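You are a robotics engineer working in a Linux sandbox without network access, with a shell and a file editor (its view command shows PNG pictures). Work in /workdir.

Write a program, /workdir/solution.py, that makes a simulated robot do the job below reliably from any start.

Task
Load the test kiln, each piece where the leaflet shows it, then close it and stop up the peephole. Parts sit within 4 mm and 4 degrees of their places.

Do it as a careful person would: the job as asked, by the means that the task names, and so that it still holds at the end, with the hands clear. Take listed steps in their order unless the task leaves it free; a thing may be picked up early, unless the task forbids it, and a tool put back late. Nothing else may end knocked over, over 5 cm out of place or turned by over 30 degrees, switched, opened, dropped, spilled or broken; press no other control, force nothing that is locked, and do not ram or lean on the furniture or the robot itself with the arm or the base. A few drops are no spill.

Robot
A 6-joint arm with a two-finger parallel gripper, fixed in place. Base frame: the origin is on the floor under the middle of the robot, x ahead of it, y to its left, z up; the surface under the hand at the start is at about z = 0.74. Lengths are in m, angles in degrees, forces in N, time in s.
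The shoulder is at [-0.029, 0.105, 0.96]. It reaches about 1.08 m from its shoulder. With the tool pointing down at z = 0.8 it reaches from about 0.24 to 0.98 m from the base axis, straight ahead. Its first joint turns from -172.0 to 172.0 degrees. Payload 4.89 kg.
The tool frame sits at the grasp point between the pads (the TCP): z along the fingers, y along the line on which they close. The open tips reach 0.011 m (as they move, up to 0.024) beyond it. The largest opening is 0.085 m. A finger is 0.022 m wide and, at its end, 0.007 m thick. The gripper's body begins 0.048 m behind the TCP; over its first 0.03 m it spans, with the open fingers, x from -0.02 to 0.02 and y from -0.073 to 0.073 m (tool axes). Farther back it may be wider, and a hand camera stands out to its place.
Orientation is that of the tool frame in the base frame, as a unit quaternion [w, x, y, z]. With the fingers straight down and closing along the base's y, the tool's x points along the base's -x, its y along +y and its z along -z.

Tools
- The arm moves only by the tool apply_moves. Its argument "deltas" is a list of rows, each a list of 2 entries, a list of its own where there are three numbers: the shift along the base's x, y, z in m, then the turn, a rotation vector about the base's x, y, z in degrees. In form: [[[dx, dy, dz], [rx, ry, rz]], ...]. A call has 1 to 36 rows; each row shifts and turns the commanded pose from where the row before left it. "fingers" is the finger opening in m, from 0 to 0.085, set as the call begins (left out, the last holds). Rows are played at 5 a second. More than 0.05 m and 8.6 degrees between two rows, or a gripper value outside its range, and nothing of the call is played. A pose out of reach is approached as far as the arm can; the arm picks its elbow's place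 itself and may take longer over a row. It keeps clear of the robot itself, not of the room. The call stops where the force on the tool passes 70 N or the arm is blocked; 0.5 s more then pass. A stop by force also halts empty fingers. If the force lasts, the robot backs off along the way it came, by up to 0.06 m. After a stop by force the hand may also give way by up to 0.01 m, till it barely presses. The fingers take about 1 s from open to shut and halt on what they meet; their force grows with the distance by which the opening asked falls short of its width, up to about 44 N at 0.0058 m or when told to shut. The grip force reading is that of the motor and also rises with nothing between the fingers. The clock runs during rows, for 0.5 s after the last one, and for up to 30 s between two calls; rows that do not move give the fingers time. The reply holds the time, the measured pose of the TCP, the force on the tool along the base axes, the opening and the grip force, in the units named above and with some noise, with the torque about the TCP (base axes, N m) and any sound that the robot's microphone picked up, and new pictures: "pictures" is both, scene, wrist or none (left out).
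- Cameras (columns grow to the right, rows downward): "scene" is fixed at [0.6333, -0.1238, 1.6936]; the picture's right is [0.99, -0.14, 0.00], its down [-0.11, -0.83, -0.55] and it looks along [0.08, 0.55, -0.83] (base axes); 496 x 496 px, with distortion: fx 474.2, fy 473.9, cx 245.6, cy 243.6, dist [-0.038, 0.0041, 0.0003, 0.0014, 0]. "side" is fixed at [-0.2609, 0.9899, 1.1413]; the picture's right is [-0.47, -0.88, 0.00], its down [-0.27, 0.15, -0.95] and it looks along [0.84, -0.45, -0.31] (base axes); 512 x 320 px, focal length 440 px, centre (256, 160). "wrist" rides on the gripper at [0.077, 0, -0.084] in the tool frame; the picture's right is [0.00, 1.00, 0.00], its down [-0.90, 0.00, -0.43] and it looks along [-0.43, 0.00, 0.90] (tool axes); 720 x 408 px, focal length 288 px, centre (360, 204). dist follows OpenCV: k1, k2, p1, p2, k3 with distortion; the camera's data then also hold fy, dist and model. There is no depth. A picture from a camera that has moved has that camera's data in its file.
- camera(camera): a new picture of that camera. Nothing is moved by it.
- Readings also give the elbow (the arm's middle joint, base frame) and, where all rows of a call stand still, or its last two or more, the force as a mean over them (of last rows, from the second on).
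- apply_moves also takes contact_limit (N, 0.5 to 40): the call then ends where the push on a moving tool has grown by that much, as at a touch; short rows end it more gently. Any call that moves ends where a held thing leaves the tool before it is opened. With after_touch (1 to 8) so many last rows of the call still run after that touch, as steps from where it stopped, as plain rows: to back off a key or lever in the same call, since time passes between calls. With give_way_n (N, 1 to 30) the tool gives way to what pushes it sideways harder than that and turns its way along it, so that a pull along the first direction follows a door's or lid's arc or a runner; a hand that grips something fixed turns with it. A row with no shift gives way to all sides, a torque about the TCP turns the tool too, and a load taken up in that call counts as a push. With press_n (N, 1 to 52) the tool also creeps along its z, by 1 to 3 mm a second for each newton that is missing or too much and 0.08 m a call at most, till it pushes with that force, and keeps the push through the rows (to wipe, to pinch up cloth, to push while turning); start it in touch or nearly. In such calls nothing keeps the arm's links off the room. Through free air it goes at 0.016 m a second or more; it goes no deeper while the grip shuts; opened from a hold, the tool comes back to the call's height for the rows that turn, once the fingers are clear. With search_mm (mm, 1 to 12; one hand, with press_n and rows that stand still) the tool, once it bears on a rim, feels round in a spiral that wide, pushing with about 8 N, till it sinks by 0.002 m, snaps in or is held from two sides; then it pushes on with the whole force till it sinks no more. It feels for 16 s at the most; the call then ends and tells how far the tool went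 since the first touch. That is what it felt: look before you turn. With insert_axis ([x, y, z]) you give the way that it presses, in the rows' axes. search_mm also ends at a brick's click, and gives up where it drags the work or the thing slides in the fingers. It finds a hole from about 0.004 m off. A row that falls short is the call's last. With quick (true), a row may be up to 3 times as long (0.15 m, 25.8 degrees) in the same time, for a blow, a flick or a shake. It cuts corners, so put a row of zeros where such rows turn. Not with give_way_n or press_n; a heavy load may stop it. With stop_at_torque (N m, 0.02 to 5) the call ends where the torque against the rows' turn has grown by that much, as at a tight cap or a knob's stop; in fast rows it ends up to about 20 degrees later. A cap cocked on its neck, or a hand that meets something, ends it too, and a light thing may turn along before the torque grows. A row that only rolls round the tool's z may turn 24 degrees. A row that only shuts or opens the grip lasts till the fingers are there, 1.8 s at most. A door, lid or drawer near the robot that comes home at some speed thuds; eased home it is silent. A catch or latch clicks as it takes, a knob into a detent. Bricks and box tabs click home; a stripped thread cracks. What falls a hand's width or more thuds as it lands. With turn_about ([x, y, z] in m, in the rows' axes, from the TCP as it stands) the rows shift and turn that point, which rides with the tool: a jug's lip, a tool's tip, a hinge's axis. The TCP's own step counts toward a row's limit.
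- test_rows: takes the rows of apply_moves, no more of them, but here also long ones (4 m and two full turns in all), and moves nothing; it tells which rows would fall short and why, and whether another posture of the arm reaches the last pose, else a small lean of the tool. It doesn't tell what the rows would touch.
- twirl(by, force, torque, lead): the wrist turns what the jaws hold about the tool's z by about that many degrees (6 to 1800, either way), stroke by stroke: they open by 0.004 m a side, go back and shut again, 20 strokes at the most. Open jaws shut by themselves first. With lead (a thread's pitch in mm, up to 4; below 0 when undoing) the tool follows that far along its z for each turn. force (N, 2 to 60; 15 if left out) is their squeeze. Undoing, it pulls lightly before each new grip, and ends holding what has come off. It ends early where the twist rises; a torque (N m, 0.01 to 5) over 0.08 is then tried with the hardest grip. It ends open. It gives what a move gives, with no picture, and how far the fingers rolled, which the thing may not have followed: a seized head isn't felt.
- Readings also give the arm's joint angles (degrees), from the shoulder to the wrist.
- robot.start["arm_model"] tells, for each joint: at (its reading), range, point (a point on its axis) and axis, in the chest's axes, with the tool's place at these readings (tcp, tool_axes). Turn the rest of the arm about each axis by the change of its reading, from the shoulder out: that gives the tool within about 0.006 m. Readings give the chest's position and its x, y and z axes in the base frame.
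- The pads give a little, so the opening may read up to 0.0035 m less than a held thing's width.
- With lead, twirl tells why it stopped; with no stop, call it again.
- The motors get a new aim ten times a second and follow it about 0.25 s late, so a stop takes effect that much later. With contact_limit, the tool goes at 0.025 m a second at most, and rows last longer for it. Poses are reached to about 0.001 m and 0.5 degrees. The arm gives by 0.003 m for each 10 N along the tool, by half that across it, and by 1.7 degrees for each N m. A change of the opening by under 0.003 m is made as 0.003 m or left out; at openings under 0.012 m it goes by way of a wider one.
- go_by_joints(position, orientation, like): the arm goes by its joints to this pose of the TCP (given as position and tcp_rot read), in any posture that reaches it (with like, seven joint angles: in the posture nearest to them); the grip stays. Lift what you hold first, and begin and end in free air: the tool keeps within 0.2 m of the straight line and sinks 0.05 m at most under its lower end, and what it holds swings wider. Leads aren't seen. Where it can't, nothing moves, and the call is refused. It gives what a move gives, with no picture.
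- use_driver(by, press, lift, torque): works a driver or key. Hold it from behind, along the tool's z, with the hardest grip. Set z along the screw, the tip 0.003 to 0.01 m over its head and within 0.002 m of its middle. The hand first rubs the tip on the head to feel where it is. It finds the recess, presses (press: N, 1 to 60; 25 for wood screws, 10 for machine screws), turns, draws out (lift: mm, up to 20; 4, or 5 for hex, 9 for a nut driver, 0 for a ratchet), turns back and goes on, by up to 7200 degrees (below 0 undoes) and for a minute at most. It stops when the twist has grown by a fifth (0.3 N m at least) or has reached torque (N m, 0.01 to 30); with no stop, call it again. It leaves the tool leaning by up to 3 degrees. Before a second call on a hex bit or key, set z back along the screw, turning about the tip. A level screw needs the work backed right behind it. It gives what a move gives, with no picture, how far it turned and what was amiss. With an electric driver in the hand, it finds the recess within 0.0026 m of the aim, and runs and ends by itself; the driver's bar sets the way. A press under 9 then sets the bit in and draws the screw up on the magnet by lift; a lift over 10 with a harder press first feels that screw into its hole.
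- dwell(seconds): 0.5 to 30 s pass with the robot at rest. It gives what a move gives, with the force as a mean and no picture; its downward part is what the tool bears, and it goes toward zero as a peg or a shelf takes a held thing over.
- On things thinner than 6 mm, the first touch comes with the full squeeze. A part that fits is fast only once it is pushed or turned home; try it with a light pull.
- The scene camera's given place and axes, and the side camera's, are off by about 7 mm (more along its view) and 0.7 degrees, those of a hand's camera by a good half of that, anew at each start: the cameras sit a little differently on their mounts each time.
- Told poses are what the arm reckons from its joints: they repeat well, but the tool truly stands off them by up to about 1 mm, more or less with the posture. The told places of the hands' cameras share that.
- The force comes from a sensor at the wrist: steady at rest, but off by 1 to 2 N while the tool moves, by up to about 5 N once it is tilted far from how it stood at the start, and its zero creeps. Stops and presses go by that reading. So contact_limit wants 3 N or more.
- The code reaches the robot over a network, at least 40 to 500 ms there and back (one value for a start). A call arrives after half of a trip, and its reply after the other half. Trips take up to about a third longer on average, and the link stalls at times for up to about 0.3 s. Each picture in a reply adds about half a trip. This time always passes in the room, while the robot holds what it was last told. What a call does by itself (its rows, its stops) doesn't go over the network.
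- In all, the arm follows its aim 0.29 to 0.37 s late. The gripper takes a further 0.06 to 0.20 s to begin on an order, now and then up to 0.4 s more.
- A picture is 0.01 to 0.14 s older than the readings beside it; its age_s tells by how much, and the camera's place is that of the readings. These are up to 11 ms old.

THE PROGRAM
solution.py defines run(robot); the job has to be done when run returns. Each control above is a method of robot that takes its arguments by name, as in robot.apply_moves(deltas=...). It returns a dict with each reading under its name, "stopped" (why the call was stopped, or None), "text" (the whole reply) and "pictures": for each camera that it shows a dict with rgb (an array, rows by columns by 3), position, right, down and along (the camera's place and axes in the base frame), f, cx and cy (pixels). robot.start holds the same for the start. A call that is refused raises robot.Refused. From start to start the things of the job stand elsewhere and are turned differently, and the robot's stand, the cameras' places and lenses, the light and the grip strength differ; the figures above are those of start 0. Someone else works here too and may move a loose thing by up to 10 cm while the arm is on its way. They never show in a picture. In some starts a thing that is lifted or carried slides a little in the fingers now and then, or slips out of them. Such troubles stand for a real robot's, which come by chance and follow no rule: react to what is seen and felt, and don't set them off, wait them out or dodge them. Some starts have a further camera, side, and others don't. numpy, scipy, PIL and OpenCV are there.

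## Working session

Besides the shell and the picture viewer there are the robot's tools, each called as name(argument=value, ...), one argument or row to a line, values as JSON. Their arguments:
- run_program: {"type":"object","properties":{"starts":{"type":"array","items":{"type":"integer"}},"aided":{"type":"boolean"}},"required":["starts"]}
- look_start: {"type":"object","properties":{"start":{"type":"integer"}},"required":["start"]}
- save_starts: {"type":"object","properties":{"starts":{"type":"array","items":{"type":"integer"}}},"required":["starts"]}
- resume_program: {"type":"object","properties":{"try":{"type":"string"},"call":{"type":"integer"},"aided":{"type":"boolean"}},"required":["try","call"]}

Start 0 reads:
t: 0.0
position: [0.4091, 0.4708, 1.0595]
tcp_rot: [0.0, 0.0, 1.0, 0.0]
wrist_force: [0.0, 0.0, 0.0]
wrist_torque: [0.0, 0.0, 0.0]
gripper_width: 0.0852
finger_force: 0.1
joint angles: [40.2, 11.6, 0.0, 89.4, 101.0, 90.0, 40.2]
elbow: [0.1211, 0.0611, 1.3759]
chest position: [-0.0, 0.0, 0.9599]
chest axes: [[1.0, 0.0004, 0.0], [-0.0004, 1.0, 0.0], [0.0, 0.0, 1.0]]
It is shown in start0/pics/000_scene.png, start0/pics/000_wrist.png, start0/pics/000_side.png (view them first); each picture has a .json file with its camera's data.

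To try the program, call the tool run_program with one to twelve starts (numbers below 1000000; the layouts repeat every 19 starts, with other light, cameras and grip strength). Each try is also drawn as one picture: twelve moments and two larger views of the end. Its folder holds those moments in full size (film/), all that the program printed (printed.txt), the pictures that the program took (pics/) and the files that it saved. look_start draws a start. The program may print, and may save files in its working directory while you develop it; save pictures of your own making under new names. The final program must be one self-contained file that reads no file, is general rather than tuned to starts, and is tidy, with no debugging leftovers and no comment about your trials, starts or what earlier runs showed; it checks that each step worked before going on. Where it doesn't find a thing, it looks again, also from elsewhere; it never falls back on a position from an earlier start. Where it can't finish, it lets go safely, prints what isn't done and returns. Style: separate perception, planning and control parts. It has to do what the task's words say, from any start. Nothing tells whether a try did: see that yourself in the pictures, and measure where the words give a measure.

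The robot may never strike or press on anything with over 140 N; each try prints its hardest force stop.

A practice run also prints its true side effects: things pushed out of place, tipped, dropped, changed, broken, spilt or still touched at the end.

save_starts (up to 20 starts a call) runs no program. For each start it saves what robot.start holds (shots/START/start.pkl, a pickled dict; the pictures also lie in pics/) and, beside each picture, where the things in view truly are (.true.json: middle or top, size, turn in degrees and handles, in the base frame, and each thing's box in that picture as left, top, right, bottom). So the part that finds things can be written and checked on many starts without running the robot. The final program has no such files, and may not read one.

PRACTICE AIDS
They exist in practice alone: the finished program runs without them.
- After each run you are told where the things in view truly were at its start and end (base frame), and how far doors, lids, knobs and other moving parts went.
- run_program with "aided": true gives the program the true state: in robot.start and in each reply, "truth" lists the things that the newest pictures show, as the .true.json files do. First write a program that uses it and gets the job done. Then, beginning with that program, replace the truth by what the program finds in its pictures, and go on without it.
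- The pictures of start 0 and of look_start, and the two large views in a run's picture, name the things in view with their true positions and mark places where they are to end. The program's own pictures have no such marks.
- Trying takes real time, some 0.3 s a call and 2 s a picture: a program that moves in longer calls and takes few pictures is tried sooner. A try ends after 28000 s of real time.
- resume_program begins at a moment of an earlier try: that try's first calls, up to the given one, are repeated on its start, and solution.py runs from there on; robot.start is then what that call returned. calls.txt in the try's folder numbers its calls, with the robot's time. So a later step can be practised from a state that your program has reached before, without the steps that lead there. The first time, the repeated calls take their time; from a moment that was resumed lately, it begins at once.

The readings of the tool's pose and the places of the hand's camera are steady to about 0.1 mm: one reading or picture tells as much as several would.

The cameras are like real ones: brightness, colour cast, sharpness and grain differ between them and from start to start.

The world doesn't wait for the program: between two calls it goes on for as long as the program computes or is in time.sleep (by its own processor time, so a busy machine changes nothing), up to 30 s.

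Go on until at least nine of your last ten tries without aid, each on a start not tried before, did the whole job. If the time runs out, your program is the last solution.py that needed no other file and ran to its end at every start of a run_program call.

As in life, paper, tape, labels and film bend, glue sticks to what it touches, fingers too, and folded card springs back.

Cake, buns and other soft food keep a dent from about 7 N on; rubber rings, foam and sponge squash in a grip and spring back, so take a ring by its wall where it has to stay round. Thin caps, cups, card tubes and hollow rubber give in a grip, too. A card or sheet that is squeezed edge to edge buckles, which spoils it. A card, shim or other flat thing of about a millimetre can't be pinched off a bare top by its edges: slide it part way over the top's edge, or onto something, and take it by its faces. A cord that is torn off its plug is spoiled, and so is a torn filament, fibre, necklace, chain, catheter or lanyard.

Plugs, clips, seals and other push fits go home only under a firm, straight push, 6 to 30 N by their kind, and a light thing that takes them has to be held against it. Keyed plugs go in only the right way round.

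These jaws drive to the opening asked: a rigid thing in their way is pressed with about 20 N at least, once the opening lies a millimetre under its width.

```bash
cd /workdir && ls -laR . | head -50 && cat start0/pics/*.json; nproc; python3 -c "import cv2, scipy, numpy; print(cv2.__version__, scipy.__version__, numpy.__version__)"; python3 --version
```

```text
.:
total 16
drwxr-xr-x  4 agent agent 4096 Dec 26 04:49 .
drwxr-xr-x 22 root  root  4096 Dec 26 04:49 ..
drwxr-xr-x  2 agent agent 4096 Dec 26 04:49 pics
drwxr-xr-x  3 agent agent 4096 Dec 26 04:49 start0

./pics:
total 8
drwxr-xr-x 2 agent agent 4096 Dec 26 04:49 .
drwxr-xr-x 4 agent agent 4096 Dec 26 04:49 ..

./start0:
total 12
drwxr-xr-x 3 agent agent 4096 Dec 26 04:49 .
drwxr-xr-x 4 agent agent 4096 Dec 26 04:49 ..
drwxr-xr-x 2 agent agent 4096 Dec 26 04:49 pics

./start0/pics:
total 948
drwxr-xr-x 2 agent agent   4096 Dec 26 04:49 .
drwxr-xr-x 3 agent agent   4096 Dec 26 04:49 ..
-rw-r--r-- 1 agent agent    274 Jan  1  1970 000_scene.json
-rw-r--r-- 1 agent agent 339632 Jan  1  1970 000_scene.png
-rw-r--r-- 1 agent agent    200 Jan  1  1970 000_side.json
-rw-r--r-- 1 agent agent 237182 Jan  1  1970 000_side.png
-rw-r--r-- 1 agent agent    196 Jan  1  1970 000_wrist.json
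-rw-r--r-- 1 agent agent 371125 Jan  1  1970 000_wrist.png
{"position": [0.6333, -0.1238, 1.6936], "right": [0.9905, -0.1377, 0.0], "down": [-0.1148, -0.8261, -0.5517], "along": [0.076, 0.5465, -0.834], "f": 474.2, "cx": 245.6, "cy": 243.6, "fy": 473.9, "dist": [-0.038, 0.0041, 0.0003, 0.0014, 0], "model": "radial", "age_s": 0.093}{"position": [-0.2609, 0.9899, 1.1413], "right": [-0.4726, -0.8813, 0.0], "down": [-0.2706, 0.1451, -0.9517], "along": [0.8387, -0.4498, -0.3071], "f": 439.6, "cx": 256.0, "cy": 160.0, "age_s": 0.089}{"position": [0.3328, 0.4715, 1.1434], "right": [-0.0002, 1.0, -0.001], "down": [0.9029, 0.0006, 0.4297], "along": [0.4297, -0.0009, -0.9029], "f": 287.6, "cx": 360.0, "cy": 204.0, "age_s": 0.041}2
4.12.0 1.16.1 2.3.5
Python 3.13.15
```

View /workdir/start0/pics/000_scene.png

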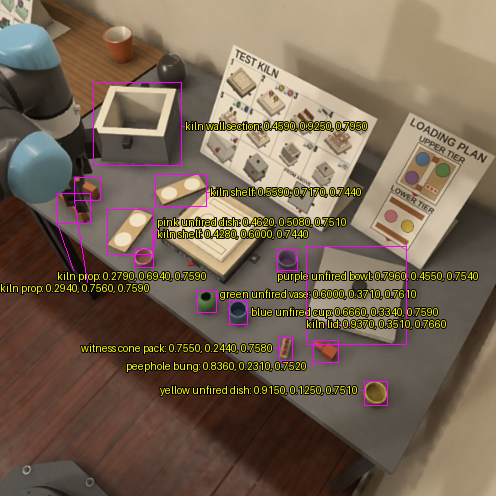

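View /workdir/start0/pics/000_wrist.png

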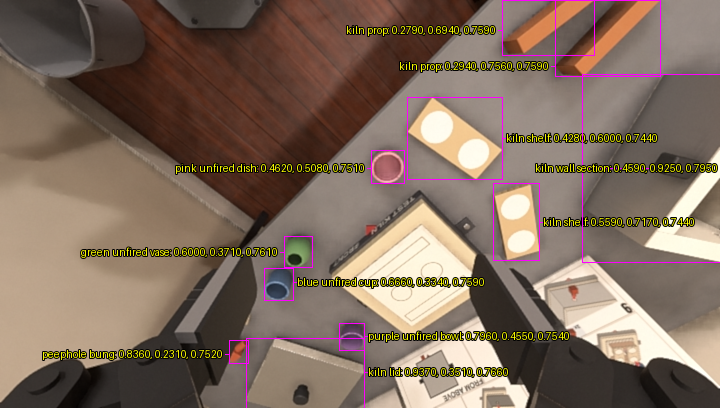

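View /workdir/start0/pics/000_side.png

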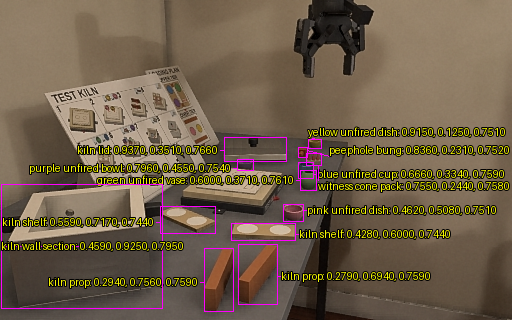

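save_starts(
  starts=[0,1,2,3,4,5,6,7,8,9,10,11,12,13,14,15,16,17,18],
)

```text
shots/0: start.pkl, pics/000_scene.true.json, pics/000_wrist.true.json, pics/000_side.true.json
shots/1: start.pkl, pics/000_scene.true.json, pics/000_wrist.true.json, pics/000_side.true.json
shots/2: start.pkl, pics/000_scene.true.json, pics/000_wrist.true.json, pics/000_side.true.json
shots/3: start.pkl, pics/000_scene.true.json, pics/000_wrist.true.json, pics/000_side.true.json
shots/4: start.pkl, pics/000_scene.true.json, pics/000_wrist.true.json, pics/000_side.true.json
shots/5: start.pkl, pics/000_scene.true.json, pics/000_wrist.true.json, pics/000_side.true.json
shots/6: start.pkl, pics/000_scene.true.json, pics/000_wrist.true.json, pics/000_side.true.json
shots/7: start.pkl, pics/000_scene.true.json, pics/000_wrist.true.json, pics/000_side.true.json
shots/8: start.pkl, pics/000_scene.true.json, pics/000_wrist.true.json, pics/000_side.true.json
shots/9: start.pkl, pics/000_scene.true.json, pics/000_wrist.true.json, pics/000_side.true.json
shots/10: start.pkl, pics/000_scene.true.json, pics/000_wrist.true.json, pics/000_side.true.json
shots/11: start.pkl, pics/000_scene.true.json, pics/000_wrist.true.json, pics/000_side.true.json
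shots/12: start.pkl, pics/000_scene.true.json, pics/000_wrist.true.json, pics/000_side.true.json
shots/13: start.pkl, pics/000_scene.true.json, pics/000_wrist.true.json, pics/000_side.true.json
shots/14: start.pkl, pics/000_scene.true.json, pics/000_wrist.true.json, pics/000_side.true.json
shots/15: start.pkl, pics/000_scene.true.json, pics/000_wrist.true.json, pics/000_side.true.json
shots/16: start.pkl, pics/000_scene.true.json, pics/000_wrist.true.json, pics/000_side.true.json
shots/17: start.pkl, pics/000_scene.true.json, pics/000_wrist.true.json, pics/000_side.true.json
shots/18: start.pkl, pics/000_scene.true.json, pics/000_wrist.true.json, pics/000_side.true.json
```

```bash
cd /workdir && ls -R shots/0 && cat shots/0/pics/000_scene.true.json && python3 -c "
import pickle
s=pickle.load(open('shots/0/start.pkl','rb'))
for k,v in s.items():
    if k=='pictures':
        for c,p in v.items():
            print(c,{a:(b if a!='rgb' else b.shape) for a,b in p.items()})
    else: print(k,v)
"
```

```text
shots/0:
pics
start.pkl

shots/0/pics:
000_scene.json
000_scene.png
000_scene.true.json
000_side.json
000_side.png
000_side.true.json
000_wrist.json
000_wrist.png
000_wrist.true.json
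{"time_s": 0.0, "things": [{"name": "kiln prop", "centre": [0.279, 0.694, 0.759], "size": [0.12, 0.018, 0.038], "yaw": -51.0, "tilt": 0, "foot_top_z": [0.74, 0.778], "box": [57, 193, 90, 223]}, {"name": "kiln shelf", "centre": [0.428, 0.6, 0.744], "size": [0.052, 0.124, 0.009], "yaw": -33.0, "tilt": 0, "foot_top_z": [0.74, 0.749], "box": [107, 209, 153, 254]}, {"name": "kiln prop", "centre": [0.294, 0.756, 0.759], "size": [0.12, 0.018, 0.038], "yaw": -37.0, "tilt": 0, "foot_top_z": [0.74, 0.778], "box": [74, 177, 100, 200]}, {"name": "kiln shelf", "centre": [0.559, 0.717, 0.744], "size": [0.052, 0.124, 0.009], "yaw": -69.0, "tilt": 0, "foot_top_z": [0.74, 0.749], "box": [155, 174, 206, 206]}, {"name": "pink unfired dish", "centre": [0.462, 0.508, 0.751], "size": [0.044, 0.044, 0.022], "yaw": 83.0, "tilt": 0, "foot_top_z": [0.74, 0.762], "box": [134, 249, 153, 267]}, {"name": "yellow unfired dish", "centre": [0.915, 0.125, 0.751], "size": [0.044, 0.044, 0.022], "yaw": -119.0, "tilt": 0, "foot_top_z": [0.74, 0.762], "box": [364, 381, 387, 405]}, {"name": "blue unfired cup", "centre": [0.666, 0.334, 0.759], "size": [0.04, 0.04, 0.038], "yaw": 7.0, "tilt": 0, "foot_top_z": [0.74, 0.778], "box": [229, 300, 247, 324]}, {"name": "green unfired vase", "centre": [0.6, 0.371, 0.761], "size": [0.042, 0.042, 0.042], "yaw": -79.0, "tilt": 0, "foot_top_z": [0.74, 0.782], "box": [197, 291, 216, 312]}, {"name": "purple unfired bowl", "centre": [0.796, 0.455, 0.754], "size": [0.046, 0.046, 0.028], "yaw": 132.0, "tilt": 0, "foot_top_z": [0.74, 0.768], "box": [277, 249, 297, 270]}, {"name": "witness cone pack", "centre": [0.755, 0.244, 0.758], "size": [0.042, 0.018, 0.036], "yaw": 66.0, "tilt": 0, "foot_top_z": [0.74, 0.776], "box": [279, 337, 292, 360]}, {"name": "kiln wall section", "centre":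 [0.459, 0.925, 0.795], "size": [0.25, 0.19, 0.11], "yaw": 78.0, "tilt": 0, "foot_top_z": [0.74, 0.85], "box": [93, 82, 181, 165]}, {"name": "kiln lid", "centre": [0.937, 0.351, 0.766], "size": [0.19, 0.19, 0.052], "yaw": 155.0, "tilt": 0, "foot_top_z": [0.74, 0.792], "box": [306, 246, 406, 344]}, {"name": "peephole bung", "centre": [0.836, 0.231, 0.752], "size": [0.024, 0.05, 0.024], "yaw": 45.0, "tilt": 0, "foot_top_z": [0.74, 0.764], "box": [313, 340, 338, 362]}]}stopped None
text t: 0.0
position: [0.4091, 0.4708, 1.0595]
tcp_rot: [0.0, 0.0, 1.0, 0.0]
wrist_force: [0.0, 0.0, 0.0]
wrist_torque: [0.0, 0.0, 0.0]
gripper_width: 0.0852
finger_force: 0.1
joint angles: [40.2, 11.6, 0.0, 89.4, 101.0, 90.0, 40.2]
elbow: [0.1211, 0.0611, 1.3759]
chest position: [-0.0, 0.0, 0.9599]
chest axes: [[1.0, 0.0004, 0.0], [-0.0004, 1.0, 0.0], [0.0, 0.0, 1.0]]
t 0.0
position [0.4091, 0.4708, 1.0595]
tcp_rot [0.0, 0.0, 1.0, 0.0]
wrist_force [0.0, 0.0, 0.0]
wrist_torque [0.0, 0.0, 0.0]
gripper_width 0.0852
finger_force 0.1
joint angles [40.2, 11.6, 0.0, 89.4, 101.0, 90.0, 40.2]
elbow [0.1211, 0.0611, 1.3759]
chest position [-0.0, 0.0, 0.9599]
chest axes [[1.0, 0.0004, 0.0], [-0.0004, 1.0, 0.0], [0.0, 0.0, 1.0]]
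scene {'position': array([ 0.6333, -0.1238,  1.6936]), 'right': array([ 0.9905, -0.1377,  0.    ]), 'down': array([-0.1148, -0.8261, -0.5517]), 'along': array([ 0.076 ,  0.5465, -0.834 ]), 'f': 474.2, 'cx': 245.6, 'cy': 243.6, 'fy': 473.9, 'dist': array([-0.038 ,  0.0041,  0.0003,  0.0014,  0.    ]), 'model': 'radial', 'age_s': 0.093, 'rgb': (496, 496, 3)}
wrist {'position': array([0.3328, 0.4715, 1.1434]), 'right': array([-2.e-04,  1.e+00, -1.e-03]), 'down': array([9.029e-01, 6.000e-04, 4.297e-01]), 'along': array([ 4.297e-01, -9.000e-04, -9.029e-01]), 'f': 287.6, 'cx': 360.0, 'cy': 204.0, 'age_s': 0.041, 'rgb': (408, 720, 3)}
side {'position': array([-0.2609,  0.9899,  1.1413]), 'right': array([-0.4726, -0.8813,  0.    ]), 'down': array([-0.2706,  0.1451, -0.9517]), 'along': array([ 0.8387, -0.4498, -0.3071]), 'f': 439.6, 'cx': 256.0, 'cy': 160.0, 'age_s': 0.089, 'rgb': (320, 512, 3)}
arm_model {'at': [40.21, 11.65, 0.0, 89.36, 101.0, 90.02, 40.22], 'range': [[-170.0, 170.0], [-95.0, 112.0], [0.0, 0.0], [2.0, 164.0], [-66.0, 273.0], [-170.0, 170.0], [-175.0, 175.0]], 'point': [[0.06, 0.0, 0.0], [-0.0291, 0.1054, 0.0], [-0.0291, 0.1054, 0.0], [0.121, 0.0607, 0.4163], [0.4149, 0.3091, 0.3414], [0.3329, 0.4061, 0.3414], [0.4092, 0.4707, 0.2414]], 'axis': [[0.0, 0.0, 1.0], [-0.6456, 0.7637, 0.0], [0.0, 0.0, 0.0], [-0.6456, 0.7637, 0.0], [0.6456, -0.7637, 0.0], [-0.7637, -0.6456, 0.0001], [0.0001, -0.0003, -1.0]], 'slides': [False, False, False, False, False, False, False], 'tcp': [0.4093, 0.4706, 0.0994], 'tool_axes': [[-1.0, 0.0001, -0.0001], [0.0001, 1.0, -0.0003], [0.0001, -0.0003, -1.0]]}
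```

```bash
cd /workdir && mkdir -p view && python3 -c "
import pickle, numpy as np, cv2
ims=[];w=[]
for i in range(19):
    s=pickle.load(open(f'shots/{i}/start.pkl','rb'))
    im=s['pictures']['scene']['rgb'].copy(); print(i,im.shape,s['pictures']['wrist']['rgb'].shape,list(s['pictures']),s['position'],s['tcp_rot'],s['pictures']['scene']['position'],s['pictures']['scene']['f'],s['pictures']['wrist']['f'],s['chest position'],s['joint angles'])
    cv2.putText(im,str(i),(5,25),0,0.9,(255,255,0),2)
    ims.append(cv2.resize(im,(496,496)))
    im=s['pictures']['wrist']['rgb'].copy();cv2.putText(im,str(i),(5,25),0,0.9,(255,255,0),2);w.append(cv2.resize(im,(720,408)))
ims.append(ims[0]*0);w.append(w[0]*0)
for k in range(2):
    sub=ims[k*12:k*12+12]
    while len(sub)%4: sub.append(ims[-1])
    cv2.imwrite(f'view/scenes{k}.png',np.vstack([np.hstack(sub[j:j+4]) for j in range(0,len(sub),4)])[...,::-1])
s=pickle.load(open(f'shots/0/start.pkl','rb'))
cv2.imwrite('view/s0.png',cv2.resize(s['pictures']['scene']['rgb'],None,fx=3,fy=3,interpolation=cv2.INTER_CUBIC)[...,::-1])
"
```

```text
0 (496, 496, 3) (408, 720, 3) ['scene', 'wrist', 'side'] [0.4091, 0.4708, 1.0595] [0.0, 0.0, 1.0, 0.0] [ 0.6333 -0.1238  1.6936] 474.2 287.6 [-0.0, 0.0, 0.9599] [40.2, 11.6, 0.0, 89.4, 101.0, 90.0, 40.2]
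1 (496, 496, 3) (408, 720, 3) ['scene', 'wrist', 'side'] [0.5034, 0.3965, 1.0043] [0.0, 0.0, 1.0, 0.0] [0.0664 0.8886 1.7191] 427.3 287.6 [0.0, -0.0001, 0.96] [28.8, 14.7, 0.0, 93.8, 108.5, 90.0, 28.8]
2 (496, 496, 3) (408, 720, 3) ['scene', 'wrist', 'side'] [0.5603, -0.0173, 1.0611] [0.0, 0.0, 1.0, 0.0] [-0.0203  0.5167  1.7538] 383.3 287.6 [-0.0001, 0.0001, 0.9601] [-17.5, -0.1, 0.0, 102.2, 102.0, 90.0, -17.5]
3 (496, 496, 3) (408, 720, 3) ['scene', 'wrist', 'side'] [0.5036, 0.17, 1.1009] [0.0, 0.0, 1.0, 0.0] [-0.3403  0.9564  1.8935] 613.3 287.6 [-0.0, 0.0, 0.96] [4.6, -4.6, 0.0, 100.6, 96.0, 90.0, 4.6]
4 (496, 496, 3) (408, 720, 3) ['scene', 'wrist', 'side'] [0.5589, 0.15, 1.0265] [0.001, 0.0, 1.0, 0.0] [-0.0039  0.5084  1.7264] 436.2 287.6 [0.0, 0.0001, 0.9599] [1.8, 3.9, 0.0, 103.3, 107.2, 90.0, 1.8]
5 (496, 496, 3) (408, 720, 3) ['scene', 'wrist', 'side'] [0.3562, 0.3577, 1.0483] [0.0, 0.0, 1.0, 0.0] [-1.3187  0.7609  2.2726] 645.6 287.6 [0.0001, 0.0002, 0.96] [33.6, -4.9, 0.0, 108.6, 103.8, 90.0, 33.6]
6 (496, 496, 3) (408, 720, 3) ['scene', 'wrist', 'side'] [0.2376, 0.4061, 1.0366] [0.001, 0.0, 1.0, 0.001] [-0.2446  0.797   1.4735] 492.7 287.6 [0.0, -0.0001, 0.9599] [48.8, -7.6, 0.0, 112.8, 105.3, 90.0, 48.8]
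7 (496, 496, 3) (408, 720, 3) ['scene', 'wrist', 'side'] [0.2949, 0.4453, 1.0793] [0.0, 0.0, 1.0, 0.0] [-0.0246  1.5015  1.7485] 599.1 287.6 [-0.0001, -0.0, 0.9599] [46.7, -0.2, 0.0, 99.6, 99.4, 90.0, 46.8]
8 (496, 496, 3) (408, 720, 3) ['scene', 'wrist', 'side'] [0.0888, 0.5679, 1.0282] [-0.001, 0.0, 1.0, -0.001] [-0.2522  0.9444  1.8928] 613.7 287.6 [0.0001, -0.0, 0.96] [73.4, 10.3, 0.0, 95.6, 105.8, 90.0, 73.4]
9 (496, 496, 3) (408, 720, 3) ['scene', 'wrist', 'side'] [0.5146, 0.2481, 1.0249] [-0.001, 0.0, 1.0, 0.002] [-0.5539  0.7118  1.6542] 556.4 287.6 [0.0001, -0.0002, 0.9599] [13.6, 3.5, 0.0, 103.9, 107.4, 89.8, 13.5]
10 (496, 496, 3) (408, 720, 3) ['scene', 'wrist', 'side'] [0.2163, 0.4147, 0.9979] [0.0, -0.001, 1.0, -0.001] [0.0614 1.3003 1.4908] 418.7 287.6 [0.0, 0.0, 0.9601] [51.8, -5.7, 0.0, 117.1, 111.2, 90.0, 51.7]
11 (496, 496, 3) (408, 720, 3) ['scene', 'wrist', 'side'] [0.2285, -0.5015, 1.0695] [0.0, 0.0, 1.0, 0.0] [0.663  0.4846 1.4652] 468.1 287.6 [0.0001, 0.0001, 0.9598] [-86.1, 3.6, 0.0, 97.1, 100.7, 90.0, -86.1]
12 (496, 496, 3) (408, 720, 3) ['scene', 'wrist', 'side'] [0.5298, 0.1833, 1.0457] [0.0, 0.0, 1.0, 0.0] [-0.5914  0.9272  1.6059] 642.8 287.6 [0.0001, 0.0001, 0.9598] [5.9, 0.8, 0.0, 103.5, 104.3, 90.0, 5.9]
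13 (496, 496, 3) (408, 720, 3) ['scene', 'wrist', 'side'] [0.5985, -0.0399, 1.0581] [0.0, -0.001, 1.0, 0.0] [-0.1282  0.5976  1.6242] 467.4 287.6 [-0.0, -0.0001, 0.96] [-18.6, 5.4, 0.0, 96.8, 102.2, 90.0, -18.7]
14 (496, 496, 3) (408, 720, 3) ['scene', 'wrist', 'side'] [0.417, 0.2303, 0.9999] [0.0, 0.0, 1.0, 0.0] [-0.094   0.7484  1.716 ] 391.4 287.6 [0.0, -0.0, 0.9602] [14.4, -8.6, 0.0, 119.3, 110.7, 90.0, 14.4]
15 (496, 496, 3) (408, 720, 3) ['scene', 'wrist', 'side'] [0.2987, 0.5245, 1.0611] [0.0, 0.0, 1.0, 0.0] [-0.7252  0.9992  1.9275] 645.6 287.6 [0.0002, 0.0, 0.9599] [52.1, 10.3, 0.0, 90.8, 101.0, 90.0, 52.1]
16 (496, 496, 3) (408, 720, 3) ['scene', 'wrist', 'side'] [0.3524, 0.408, 1.0863] [0.0, 0.0, 1.0, 0.0] [-1.2881  0.7875  2.0869] 645.6 287.6 [0.0, -0.0, 0.9599] [38.9, -0.6, 0.0, 98.9, 98.3, 90.0, 38.9]
17 (496, 496, 3) (408, 720, 3) ['scene', 'wrist', 'side'] [0.3331, 0.328, 1.0366] [0.0, 0.0, 1.0, 0.0] [-0.2104  0.6589  2.0384] 534.4 287.6 [0.0, -0.0, 0.9602] [31.9, -10.0, 0.0, 114.8, 104.8, 90.0, 31.9]
18 (496, 496, 3) (408, 720, 3) ['scene', 'wrist', 'side'] [0.1527, 0.5503, 1.0889] [0.0, -0.001, 1.0, 0.001] [0.5109 1.0739 1.7367] 382.7 287.6 [0.0, -0.0001, 0.9601] [66.5, 7.1, 0.0, 90.4, 97.6, 90.0, 66.5]
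```

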